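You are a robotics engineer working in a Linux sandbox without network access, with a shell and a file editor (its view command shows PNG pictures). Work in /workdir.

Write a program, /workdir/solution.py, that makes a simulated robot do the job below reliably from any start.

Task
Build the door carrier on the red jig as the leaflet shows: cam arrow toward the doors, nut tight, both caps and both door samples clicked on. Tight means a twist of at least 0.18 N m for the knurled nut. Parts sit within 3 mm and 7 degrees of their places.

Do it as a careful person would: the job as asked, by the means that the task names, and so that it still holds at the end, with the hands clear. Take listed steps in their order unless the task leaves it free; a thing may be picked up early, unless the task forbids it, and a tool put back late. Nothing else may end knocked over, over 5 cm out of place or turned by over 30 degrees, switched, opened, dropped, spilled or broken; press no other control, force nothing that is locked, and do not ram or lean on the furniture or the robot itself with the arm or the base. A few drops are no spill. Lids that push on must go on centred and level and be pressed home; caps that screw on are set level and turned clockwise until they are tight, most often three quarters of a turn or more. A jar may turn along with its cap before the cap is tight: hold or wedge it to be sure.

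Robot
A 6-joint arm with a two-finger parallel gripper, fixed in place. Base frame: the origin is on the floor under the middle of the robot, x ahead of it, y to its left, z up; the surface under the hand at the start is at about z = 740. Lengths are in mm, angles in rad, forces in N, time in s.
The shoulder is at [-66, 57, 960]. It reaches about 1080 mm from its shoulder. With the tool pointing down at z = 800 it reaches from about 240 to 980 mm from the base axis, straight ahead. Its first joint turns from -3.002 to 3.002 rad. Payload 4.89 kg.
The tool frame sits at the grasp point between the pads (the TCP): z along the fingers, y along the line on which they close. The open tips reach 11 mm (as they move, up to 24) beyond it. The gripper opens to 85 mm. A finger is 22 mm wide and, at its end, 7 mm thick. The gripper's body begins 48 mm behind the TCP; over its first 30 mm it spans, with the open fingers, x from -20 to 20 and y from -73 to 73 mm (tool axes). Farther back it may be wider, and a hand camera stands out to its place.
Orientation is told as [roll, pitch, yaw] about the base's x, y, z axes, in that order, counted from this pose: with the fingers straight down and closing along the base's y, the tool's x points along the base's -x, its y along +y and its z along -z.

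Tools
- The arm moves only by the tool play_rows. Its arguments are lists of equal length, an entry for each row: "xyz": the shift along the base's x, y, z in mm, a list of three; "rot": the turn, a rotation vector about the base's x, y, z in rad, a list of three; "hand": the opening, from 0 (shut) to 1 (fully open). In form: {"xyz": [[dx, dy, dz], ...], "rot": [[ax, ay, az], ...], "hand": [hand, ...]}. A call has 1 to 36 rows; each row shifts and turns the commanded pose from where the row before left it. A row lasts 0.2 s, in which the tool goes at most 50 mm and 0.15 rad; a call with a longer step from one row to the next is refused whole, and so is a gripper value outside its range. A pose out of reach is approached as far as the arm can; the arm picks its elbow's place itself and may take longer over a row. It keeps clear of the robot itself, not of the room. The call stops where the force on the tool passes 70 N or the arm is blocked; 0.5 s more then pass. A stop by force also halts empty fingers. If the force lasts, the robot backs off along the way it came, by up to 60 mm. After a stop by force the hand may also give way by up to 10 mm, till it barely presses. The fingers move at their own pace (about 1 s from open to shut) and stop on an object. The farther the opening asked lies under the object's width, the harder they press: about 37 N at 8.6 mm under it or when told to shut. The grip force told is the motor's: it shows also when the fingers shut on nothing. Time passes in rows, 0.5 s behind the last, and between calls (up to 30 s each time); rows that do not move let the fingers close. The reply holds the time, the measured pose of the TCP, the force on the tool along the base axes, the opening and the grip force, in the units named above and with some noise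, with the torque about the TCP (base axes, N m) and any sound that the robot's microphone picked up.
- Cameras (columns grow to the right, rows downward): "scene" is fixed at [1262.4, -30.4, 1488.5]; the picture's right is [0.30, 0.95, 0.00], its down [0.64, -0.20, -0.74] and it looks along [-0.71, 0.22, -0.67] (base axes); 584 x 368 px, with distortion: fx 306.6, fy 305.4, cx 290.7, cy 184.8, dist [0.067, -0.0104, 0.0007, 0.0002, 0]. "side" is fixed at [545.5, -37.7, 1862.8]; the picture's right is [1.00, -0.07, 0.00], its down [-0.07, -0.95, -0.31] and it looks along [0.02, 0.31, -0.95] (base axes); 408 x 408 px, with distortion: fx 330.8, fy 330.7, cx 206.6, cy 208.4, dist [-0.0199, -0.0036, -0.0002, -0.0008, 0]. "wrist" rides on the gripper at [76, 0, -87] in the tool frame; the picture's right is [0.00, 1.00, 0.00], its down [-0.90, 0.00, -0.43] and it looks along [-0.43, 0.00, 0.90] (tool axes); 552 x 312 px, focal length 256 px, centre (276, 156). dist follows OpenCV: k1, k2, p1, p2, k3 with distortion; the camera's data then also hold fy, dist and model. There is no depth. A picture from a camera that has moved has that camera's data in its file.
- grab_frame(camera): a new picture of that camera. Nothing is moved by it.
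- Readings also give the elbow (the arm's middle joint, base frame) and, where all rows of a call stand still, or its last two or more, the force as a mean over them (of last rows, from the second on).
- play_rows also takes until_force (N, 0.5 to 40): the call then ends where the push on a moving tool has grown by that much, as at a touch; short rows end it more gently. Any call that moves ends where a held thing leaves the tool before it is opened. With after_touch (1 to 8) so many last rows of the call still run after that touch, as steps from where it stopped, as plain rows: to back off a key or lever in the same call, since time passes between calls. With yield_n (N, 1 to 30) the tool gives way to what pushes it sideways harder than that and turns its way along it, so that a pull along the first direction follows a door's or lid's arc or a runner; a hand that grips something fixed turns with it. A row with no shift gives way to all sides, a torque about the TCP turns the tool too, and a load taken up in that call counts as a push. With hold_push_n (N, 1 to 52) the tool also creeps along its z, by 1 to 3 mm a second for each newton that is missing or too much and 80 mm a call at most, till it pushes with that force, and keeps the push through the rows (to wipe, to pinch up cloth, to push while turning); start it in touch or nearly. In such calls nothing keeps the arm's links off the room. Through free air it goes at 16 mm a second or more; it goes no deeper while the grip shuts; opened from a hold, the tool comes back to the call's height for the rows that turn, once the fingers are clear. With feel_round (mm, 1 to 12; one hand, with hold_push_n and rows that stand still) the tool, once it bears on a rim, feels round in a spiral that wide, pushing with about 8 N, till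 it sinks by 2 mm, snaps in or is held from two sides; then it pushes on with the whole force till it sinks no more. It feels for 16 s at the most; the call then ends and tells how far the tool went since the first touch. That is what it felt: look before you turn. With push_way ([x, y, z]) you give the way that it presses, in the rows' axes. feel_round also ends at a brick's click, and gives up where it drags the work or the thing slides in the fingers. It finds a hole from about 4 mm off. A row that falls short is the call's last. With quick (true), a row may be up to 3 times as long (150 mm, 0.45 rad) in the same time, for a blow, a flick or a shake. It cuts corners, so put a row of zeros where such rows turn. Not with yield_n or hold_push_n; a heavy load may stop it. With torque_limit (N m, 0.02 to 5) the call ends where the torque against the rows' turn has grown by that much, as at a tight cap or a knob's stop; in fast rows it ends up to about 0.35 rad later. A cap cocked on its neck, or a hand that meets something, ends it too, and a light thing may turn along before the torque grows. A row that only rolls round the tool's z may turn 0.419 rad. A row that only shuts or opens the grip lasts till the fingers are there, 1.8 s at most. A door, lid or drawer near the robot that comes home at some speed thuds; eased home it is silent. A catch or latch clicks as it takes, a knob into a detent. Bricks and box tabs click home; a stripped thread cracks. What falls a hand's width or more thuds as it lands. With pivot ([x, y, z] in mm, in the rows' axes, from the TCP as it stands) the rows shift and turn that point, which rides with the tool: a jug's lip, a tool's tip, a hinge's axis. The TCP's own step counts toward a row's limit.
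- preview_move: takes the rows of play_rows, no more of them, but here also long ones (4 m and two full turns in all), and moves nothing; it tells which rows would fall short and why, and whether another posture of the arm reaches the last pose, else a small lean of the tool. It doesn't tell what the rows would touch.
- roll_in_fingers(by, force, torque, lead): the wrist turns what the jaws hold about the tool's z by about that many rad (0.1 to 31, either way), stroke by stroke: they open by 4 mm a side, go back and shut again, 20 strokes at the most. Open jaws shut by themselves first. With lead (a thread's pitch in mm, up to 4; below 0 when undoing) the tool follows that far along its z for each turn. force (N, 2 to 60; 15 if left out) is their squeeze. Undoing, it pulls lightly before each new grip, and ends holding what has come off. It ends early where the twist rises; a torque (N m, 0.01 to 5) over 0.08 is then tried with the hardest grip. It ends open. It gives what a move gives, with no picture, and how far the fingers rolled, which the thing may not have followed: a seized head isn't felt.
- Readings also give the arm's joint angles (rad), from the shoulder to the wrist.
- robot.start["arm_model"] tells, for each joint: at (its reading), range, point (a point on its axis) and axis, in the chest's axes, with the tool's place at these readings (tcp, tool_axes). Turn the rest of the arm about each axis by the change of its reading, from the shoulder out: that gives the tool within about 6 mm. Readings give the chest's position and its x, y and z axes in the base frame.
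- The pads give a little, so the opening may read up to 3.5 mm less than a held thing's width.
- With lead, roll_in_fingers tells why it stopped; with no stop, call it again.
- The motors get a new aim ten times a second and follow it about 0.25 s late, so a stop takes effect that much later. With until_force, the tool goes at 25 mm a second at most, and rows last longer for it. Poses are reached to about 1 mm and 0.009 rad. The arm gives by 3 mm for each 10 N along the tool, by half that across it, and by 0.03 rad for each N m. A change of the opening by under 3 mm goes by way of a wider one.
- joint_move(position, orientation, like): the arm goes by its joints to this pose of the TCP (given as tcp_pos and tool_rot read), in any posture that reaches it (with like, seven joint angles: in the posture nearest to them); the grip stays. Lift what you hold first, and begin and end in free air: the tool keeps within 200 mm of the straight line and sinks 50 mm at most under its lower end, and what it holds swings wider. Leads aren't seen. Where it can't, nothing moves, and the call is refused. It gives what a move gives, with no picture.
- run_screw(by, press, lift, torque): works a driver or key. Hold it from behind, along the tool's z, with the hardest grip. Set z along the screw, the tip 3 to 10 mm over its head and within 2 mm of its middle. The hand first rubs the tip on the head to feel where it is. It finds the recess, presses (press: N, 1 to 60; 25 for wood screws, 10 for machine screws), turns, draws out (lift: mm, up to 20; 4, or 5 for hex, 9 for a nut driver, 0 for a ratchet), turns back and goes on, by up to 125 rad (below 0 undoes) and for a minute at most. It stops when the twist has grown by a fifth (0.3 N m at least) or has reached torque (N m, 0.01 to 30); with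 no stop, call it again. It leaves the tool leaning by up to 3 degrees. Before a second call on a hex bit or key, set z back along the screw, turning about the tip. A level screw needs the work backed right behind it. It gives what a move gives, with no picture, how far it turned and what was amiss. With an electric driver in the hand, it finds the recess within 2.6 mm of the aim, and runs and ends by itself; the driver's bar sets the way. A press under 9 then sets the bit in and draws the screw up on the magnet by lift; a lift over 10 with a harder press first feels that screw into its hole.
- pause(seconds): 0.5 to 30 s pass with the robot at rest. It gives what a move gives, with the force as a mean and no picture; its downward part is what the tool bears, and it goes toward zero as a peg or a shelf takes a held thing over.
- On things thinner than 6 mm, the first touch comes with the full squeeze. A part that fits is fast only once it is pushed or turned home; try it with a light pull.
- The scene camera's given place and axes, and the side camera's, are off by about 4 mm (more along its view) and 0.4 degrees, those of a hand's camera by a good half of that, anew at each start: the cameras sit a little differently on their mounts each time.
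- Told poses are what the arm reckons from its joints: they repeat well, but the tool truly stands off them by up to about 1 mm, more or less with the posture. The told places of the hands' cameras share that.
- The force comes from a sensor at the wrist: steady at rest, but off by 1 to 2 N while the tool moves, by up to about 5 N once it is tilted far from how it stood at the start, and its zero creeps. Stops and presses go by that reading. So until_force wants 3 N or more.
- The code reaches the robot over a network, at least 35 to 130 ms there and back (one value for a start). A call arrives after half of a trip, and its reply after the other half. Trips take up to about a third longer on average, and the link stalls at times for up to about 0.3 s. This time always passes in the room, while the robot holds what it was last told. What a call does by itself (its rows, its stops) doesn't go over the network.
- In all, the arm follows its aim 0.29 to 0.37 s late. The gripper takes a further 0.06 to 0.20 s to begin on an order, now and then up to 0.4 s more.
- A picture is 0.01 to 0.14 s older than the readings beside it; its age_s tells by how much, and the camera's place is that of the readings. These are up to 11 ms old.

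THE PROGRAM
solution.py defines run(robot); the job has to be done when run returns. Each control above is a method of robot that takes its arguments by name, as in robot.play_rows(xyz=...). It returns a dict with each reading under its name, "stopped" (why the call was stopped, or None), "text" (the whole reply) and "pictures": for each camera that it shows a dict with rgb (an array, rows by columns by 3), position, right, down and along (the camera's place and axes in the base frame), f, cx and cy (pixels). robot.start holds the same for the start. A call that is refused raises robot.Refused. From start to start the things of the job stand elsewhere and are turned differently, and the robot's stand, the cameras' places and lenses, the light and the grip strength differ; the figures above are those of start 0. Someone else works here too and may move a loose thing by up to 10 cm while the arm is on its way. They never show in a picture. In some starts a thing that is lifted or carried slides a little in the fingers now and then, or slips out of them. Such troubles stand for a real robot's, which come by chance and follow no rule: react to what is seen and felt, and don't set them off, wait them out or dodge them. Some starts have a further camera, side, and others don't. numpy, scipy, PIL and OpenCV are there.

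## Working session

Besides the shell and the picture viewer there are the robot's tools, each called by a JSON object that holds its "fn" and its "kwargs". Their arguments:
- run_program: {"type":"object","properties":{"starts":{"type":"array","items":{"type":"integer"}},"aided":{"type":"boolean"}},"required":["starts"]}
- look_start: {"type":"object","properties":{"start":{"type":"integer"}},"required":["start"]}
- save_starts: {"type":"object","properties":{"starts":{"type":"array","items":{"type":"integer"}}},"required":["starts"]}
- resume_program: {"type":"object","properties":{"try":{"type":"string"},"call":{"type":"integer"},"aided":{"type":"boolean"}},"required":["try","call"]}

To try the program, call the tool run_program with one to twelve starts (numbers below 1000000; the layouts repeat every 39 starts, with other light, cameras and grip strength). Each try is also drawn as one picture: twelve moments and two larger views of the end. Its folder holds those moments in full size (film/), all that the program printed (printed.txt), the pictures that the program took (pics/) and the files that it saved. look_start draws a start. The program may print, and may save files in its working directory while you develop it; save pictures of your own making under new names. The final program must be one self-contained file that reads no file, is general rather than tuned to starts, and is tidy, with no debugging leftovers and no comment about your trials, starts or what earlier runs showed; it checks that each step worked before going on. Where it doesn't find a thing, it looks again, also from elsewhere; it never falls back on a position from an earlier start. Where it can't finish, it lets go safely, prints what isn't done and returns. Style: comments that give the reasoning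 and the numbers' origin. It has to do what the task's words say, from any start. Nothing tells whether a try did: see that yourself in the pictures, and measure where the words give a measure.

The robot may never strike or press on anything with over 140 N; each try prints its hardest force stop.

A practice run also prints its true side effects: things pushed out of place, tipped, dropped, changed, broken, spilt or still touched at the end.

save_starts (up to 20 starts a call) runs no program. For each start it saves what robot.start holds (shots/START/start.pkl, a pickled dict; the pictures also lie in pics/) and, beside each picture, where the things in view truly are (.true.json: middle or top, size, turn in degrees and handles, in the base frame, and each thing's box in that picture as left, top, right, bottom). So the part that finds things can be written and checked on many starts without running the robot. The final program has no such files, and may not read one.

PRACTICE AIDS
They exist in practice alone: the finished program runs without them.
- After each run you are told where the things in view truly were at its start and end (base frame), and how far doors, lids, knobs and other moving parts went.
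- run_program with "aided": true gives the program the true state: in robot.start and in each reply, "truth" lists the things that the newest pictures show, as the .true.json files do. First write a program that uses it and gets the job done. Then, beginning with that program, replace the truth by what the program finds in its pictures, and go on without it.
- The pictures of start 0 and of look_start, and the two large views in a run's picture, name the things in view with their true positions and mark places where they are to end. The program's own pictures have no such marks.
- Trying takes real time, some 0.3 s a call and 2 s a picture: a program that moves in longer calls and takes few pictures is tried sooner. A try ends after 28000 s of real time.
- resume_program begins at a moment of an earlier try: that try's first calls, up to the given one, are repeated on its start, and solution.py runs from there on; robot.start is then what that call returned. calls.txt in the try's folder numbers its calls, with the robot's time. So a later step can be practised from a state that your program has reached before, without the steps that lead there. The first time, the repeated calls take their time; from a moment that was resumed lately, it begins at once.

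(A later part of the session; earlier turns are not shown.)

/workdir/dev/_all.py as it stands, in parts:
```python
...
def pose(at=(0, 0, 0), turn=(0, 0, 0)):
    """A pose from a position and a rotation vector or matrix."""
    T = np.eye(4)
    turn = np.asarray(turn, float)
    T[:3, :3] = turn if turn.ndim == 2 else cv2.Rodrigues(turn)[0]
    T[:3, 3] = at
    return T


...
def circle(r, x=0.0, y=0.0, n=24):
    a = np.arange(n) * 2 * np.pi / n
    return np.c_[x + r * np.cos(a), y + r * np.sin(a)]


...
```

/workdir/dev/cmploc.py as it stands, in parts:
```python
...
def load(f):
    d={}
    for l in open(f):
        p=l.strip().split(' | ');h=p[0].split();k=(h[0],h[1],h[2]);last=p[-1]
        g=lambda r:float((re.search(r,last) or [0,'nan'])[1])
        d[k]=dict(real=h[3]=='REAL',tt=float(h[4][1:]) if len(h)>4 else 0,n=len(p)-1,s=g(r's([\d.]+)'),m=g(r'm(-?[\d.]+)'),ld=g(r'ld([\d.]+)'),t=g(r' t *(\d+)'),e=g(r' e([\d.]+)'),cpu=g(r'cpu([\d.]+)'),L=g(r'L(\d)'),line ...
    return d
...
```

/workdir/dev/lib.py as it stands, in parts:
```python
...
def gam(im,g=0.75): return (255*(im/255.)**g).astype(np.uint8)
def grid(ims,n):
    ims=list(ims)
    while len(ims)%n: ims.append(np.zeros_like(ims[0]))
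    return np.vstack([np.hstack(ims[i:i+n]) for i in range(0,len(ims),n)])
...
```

View /workdir/runs/030_start304/film.png

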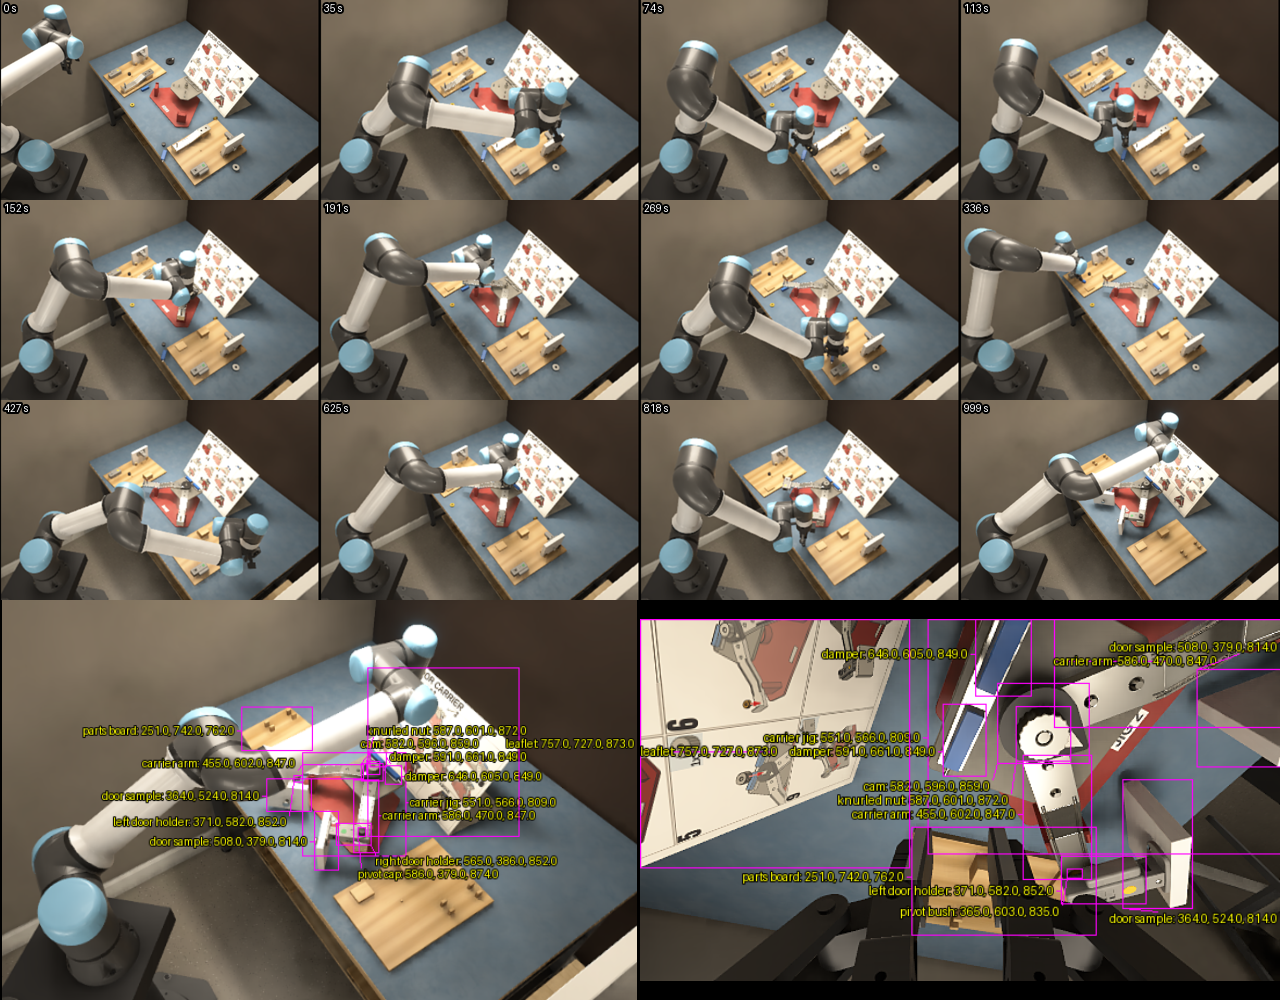

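View /workdir/runs/030_start307/film.png

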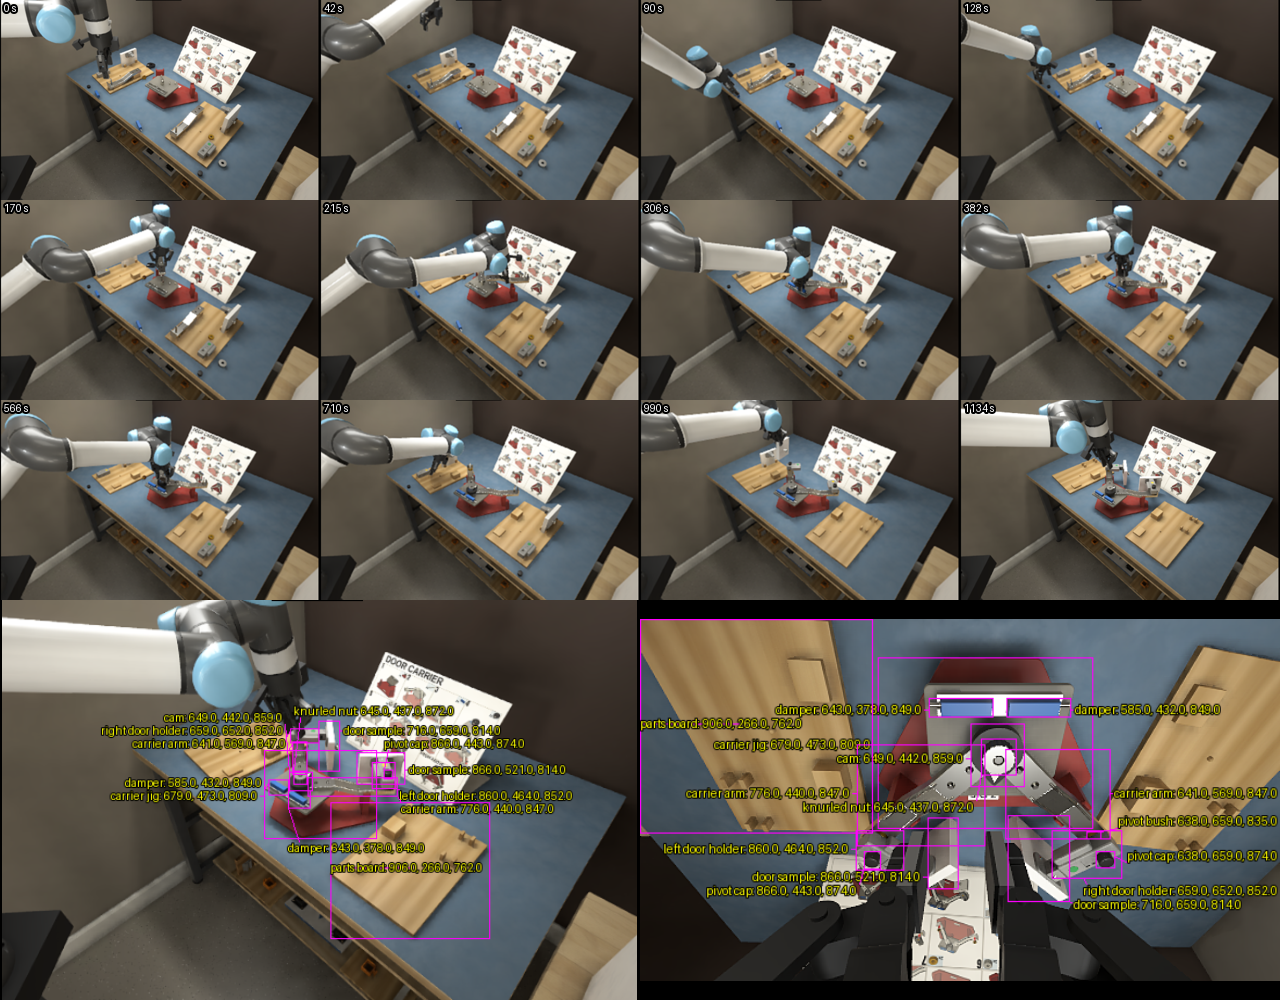

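View /workdir/runs/030_start312/film.png

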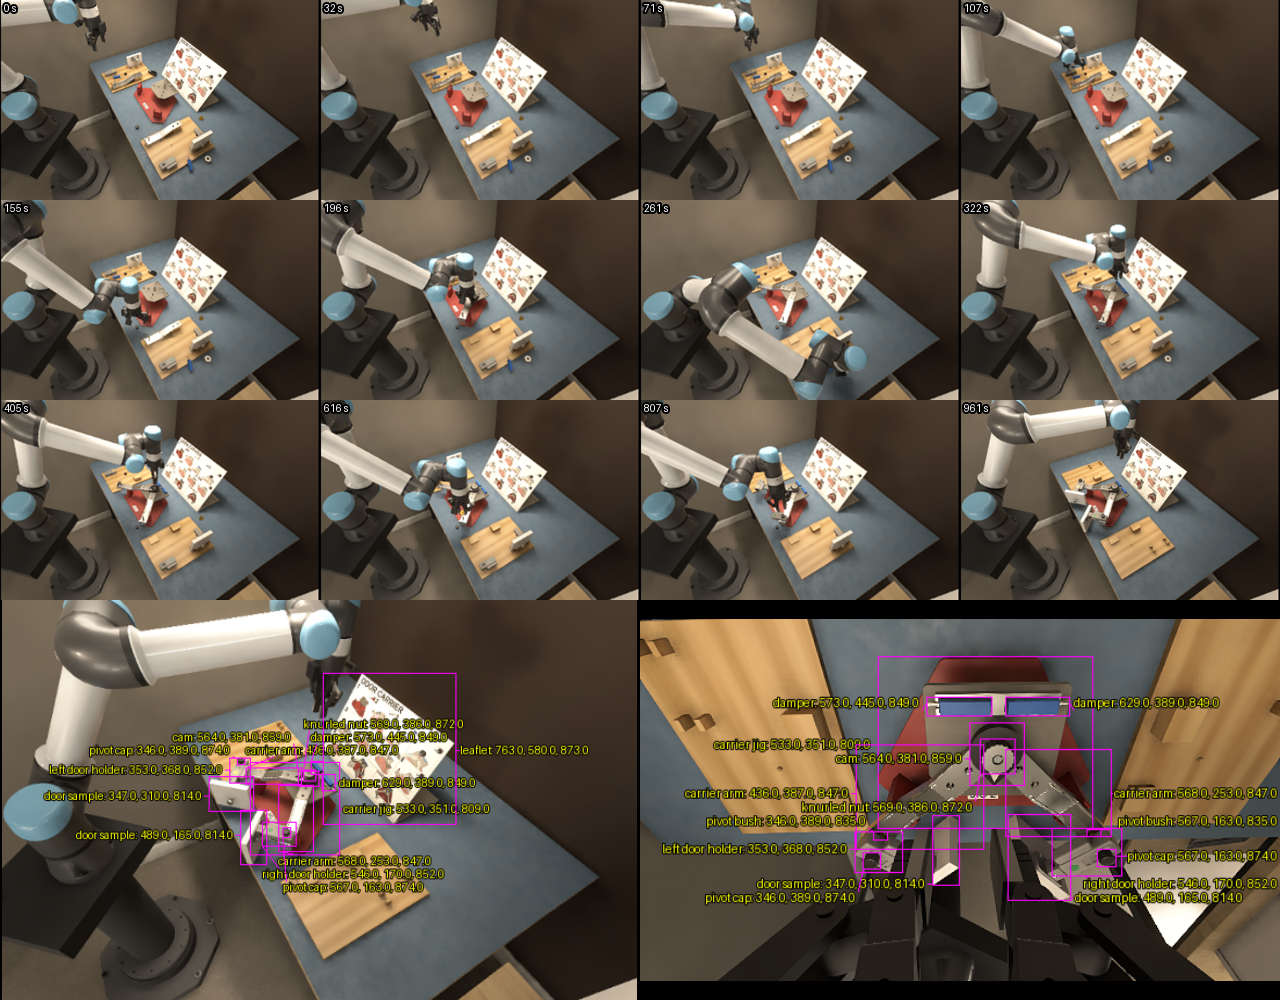

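```bash
cd /workdir; ls runs/030_start307 runs/030_start307/film; sed -n 1,12p runs/030_start312/calls.txt | cut -c1-250; for s in 301 302 303 304 305 306 307 308 309 310 311 312; do echo $s snaps $(grep -c -i "snap" runs/030_start$s/calls.txt) torque $(grep -c "rose to the torque" runs/030_start$s/calls.txt) thud $(grep -c -i thud runs/030_start$s/calls.txt); done
```

```text
runs/030_start307:
calls.txt
film
film.png
pics
printed.txt
solution.py

runs/030_start307/film:
00_0s.png
01_42s.png
02_90s.png
03_128s.png
04_170s.png
05_215s.png
06_306s.png
07_382s.png
08_566s.png
09_710s.png
10_990s.png
11_1134s.png
1 3.5 s play_rows
2 3.6 s grab_frame
3 5.8 s play_rows
4 5.9 s grab_frame
5 8.1 s play_rows
6 8.2 s grab_frame
7 17.1 s play_rows
8 17.2 s grab_frame
9 24.2 s play_rows
10 24.3 s grab_frame
11 27.9 s play_rows
12 28.0 s grab_frame
301 snaps 0 torque 0 thud 0
302 snaps 0 torque 0 thud 0
303 snaps 0 torque 0 thud 0
304 snaps 0 torque 0 thud 0
305 snaps 0 torque 0 thud 0
306 snaps 0 torque 0 thud 0
307 snaps 0 torque 0 thud 0
308 snaps 0 torque 0 thud 0
309 snaps 0 torque 0 thud 0
310 snaps 0 torque 0 thud 0
311 snaps 0 torque 0 thud 0
312 snaps 0 torque 0 thud 0
```

```bash
cd /workdir/dev; python - <<'E'
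from lib import *
import json
d='/workdir/runs/030_start304/pics/'
fs=sorted(glob.glob(d+'*_wrist.png'))
print(len(fs),json.load(open(fs[-1][:-3]+'json')))
ims=[]
for f in fs[-18:]:
    im=gam(cv2.imread(f)).copy();j=json.load(open(f[:-3]+'json'))
    try:
        p=np.array([365,603,874.])-j['position'];q=np.array([p@j[k] for k in('right','down','along')])
        u=(int(276+256*q[0]/q[2]),int(156+256*q[1]/q[2]));cv2.circle(im,u,int(256*22/q[2]),(0,255,0),1)
    except Exception as e: print(e)
    cv2.putText(im,f[-13:-10],(3,15),0,.5,(0,255,255),1);ims.append(im)
cv2.imwrite('/tmp/s304.png',grid(ims[6:],3))
E
```

```text
108 {'position': [687.8, 616.9, 983.3], 'right': [-0.403, -0.9152, 0.003], 'down': [-0.7249, 0.3213, 0.6093], 'along': [-0.5586, 0.2433, -0.793], 'f': 255.8, 'cx': 276.0, 'cy': 156.0, 'age_s': 0.051}
OpenCV(4.12.0) /io/opencv/modules/imgproc/src/drawing.cpp:1912: error: (-215:Assertion failed) radius >= 0 && thickness <= MAX_THICKNESS && 0 <= shift && shift <= XY_SHIFT in function 'circle'
```

View /tmp/s304.png

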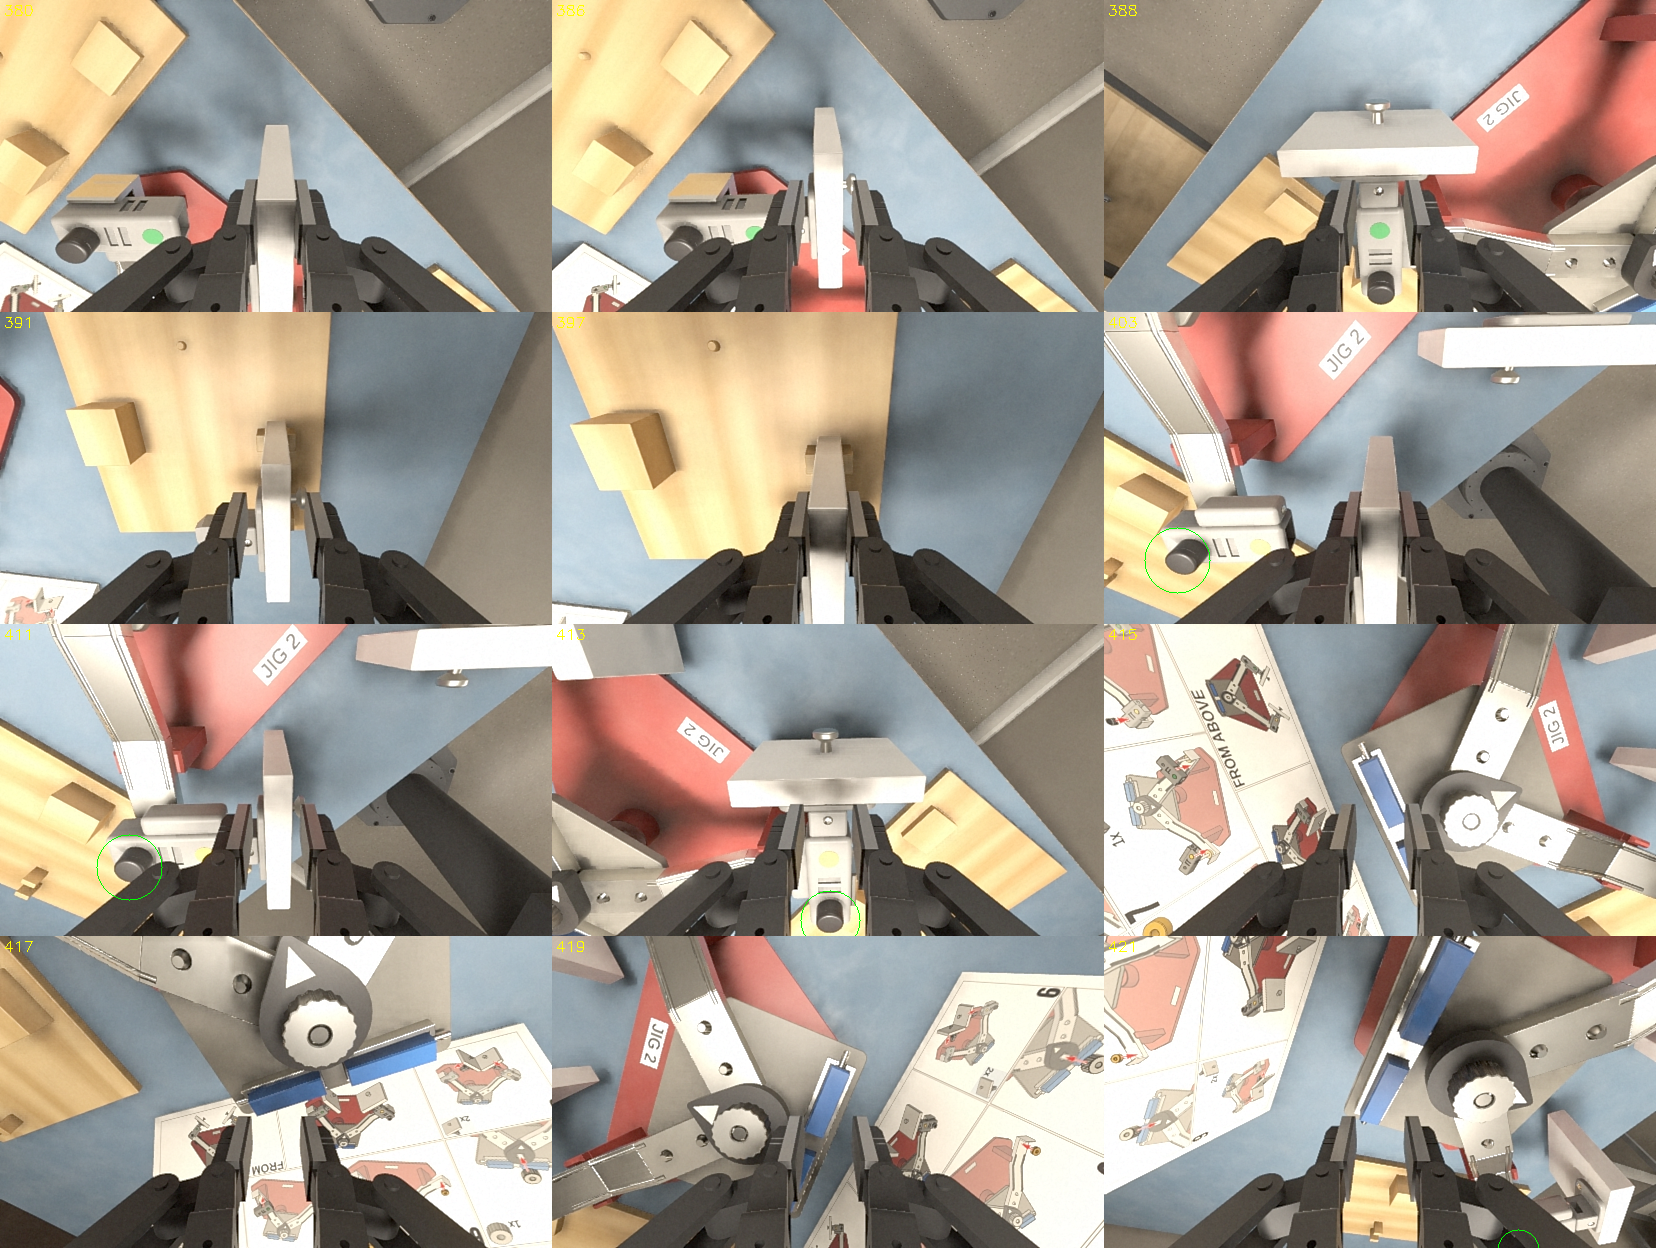

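```bash
cd /workdir; cmp solution.py runs/030_start307/solution.py && echo same; grep -c hooks solution.py; cd dev; python - <<'E'
from lib import *
d='/workdir/runs/030_start307/pics/'
fs=sorted(glob.glob(d+'*_wrist.png'))
ims=[]
for f in fs[-26:-10]:
    im=cv2.resize(gam(cv2.imread(f)),None,fx=.7,fy=.7,interpolation=cv2.INTER_AREA)
    cv2.putText(im,f[-13:-10],(3,15),0,.5,(0,255,255),1);ims.append(im)
cv2.imwrite('/tmp/s307.png',grid(ims,4))
E
```

```text
same
0
```

View /tmp/s307.png

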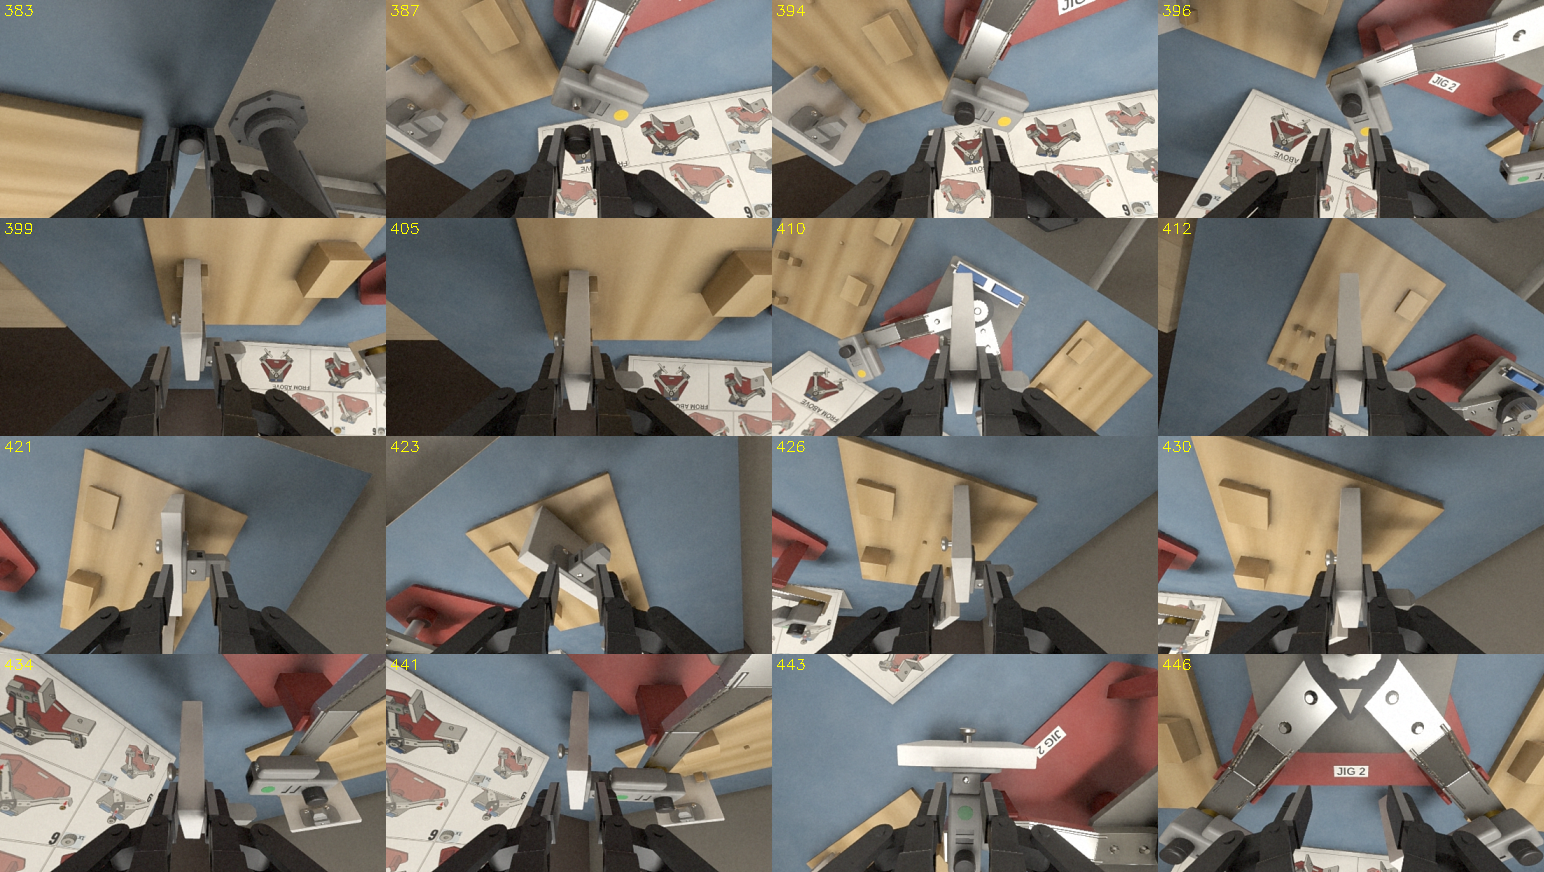

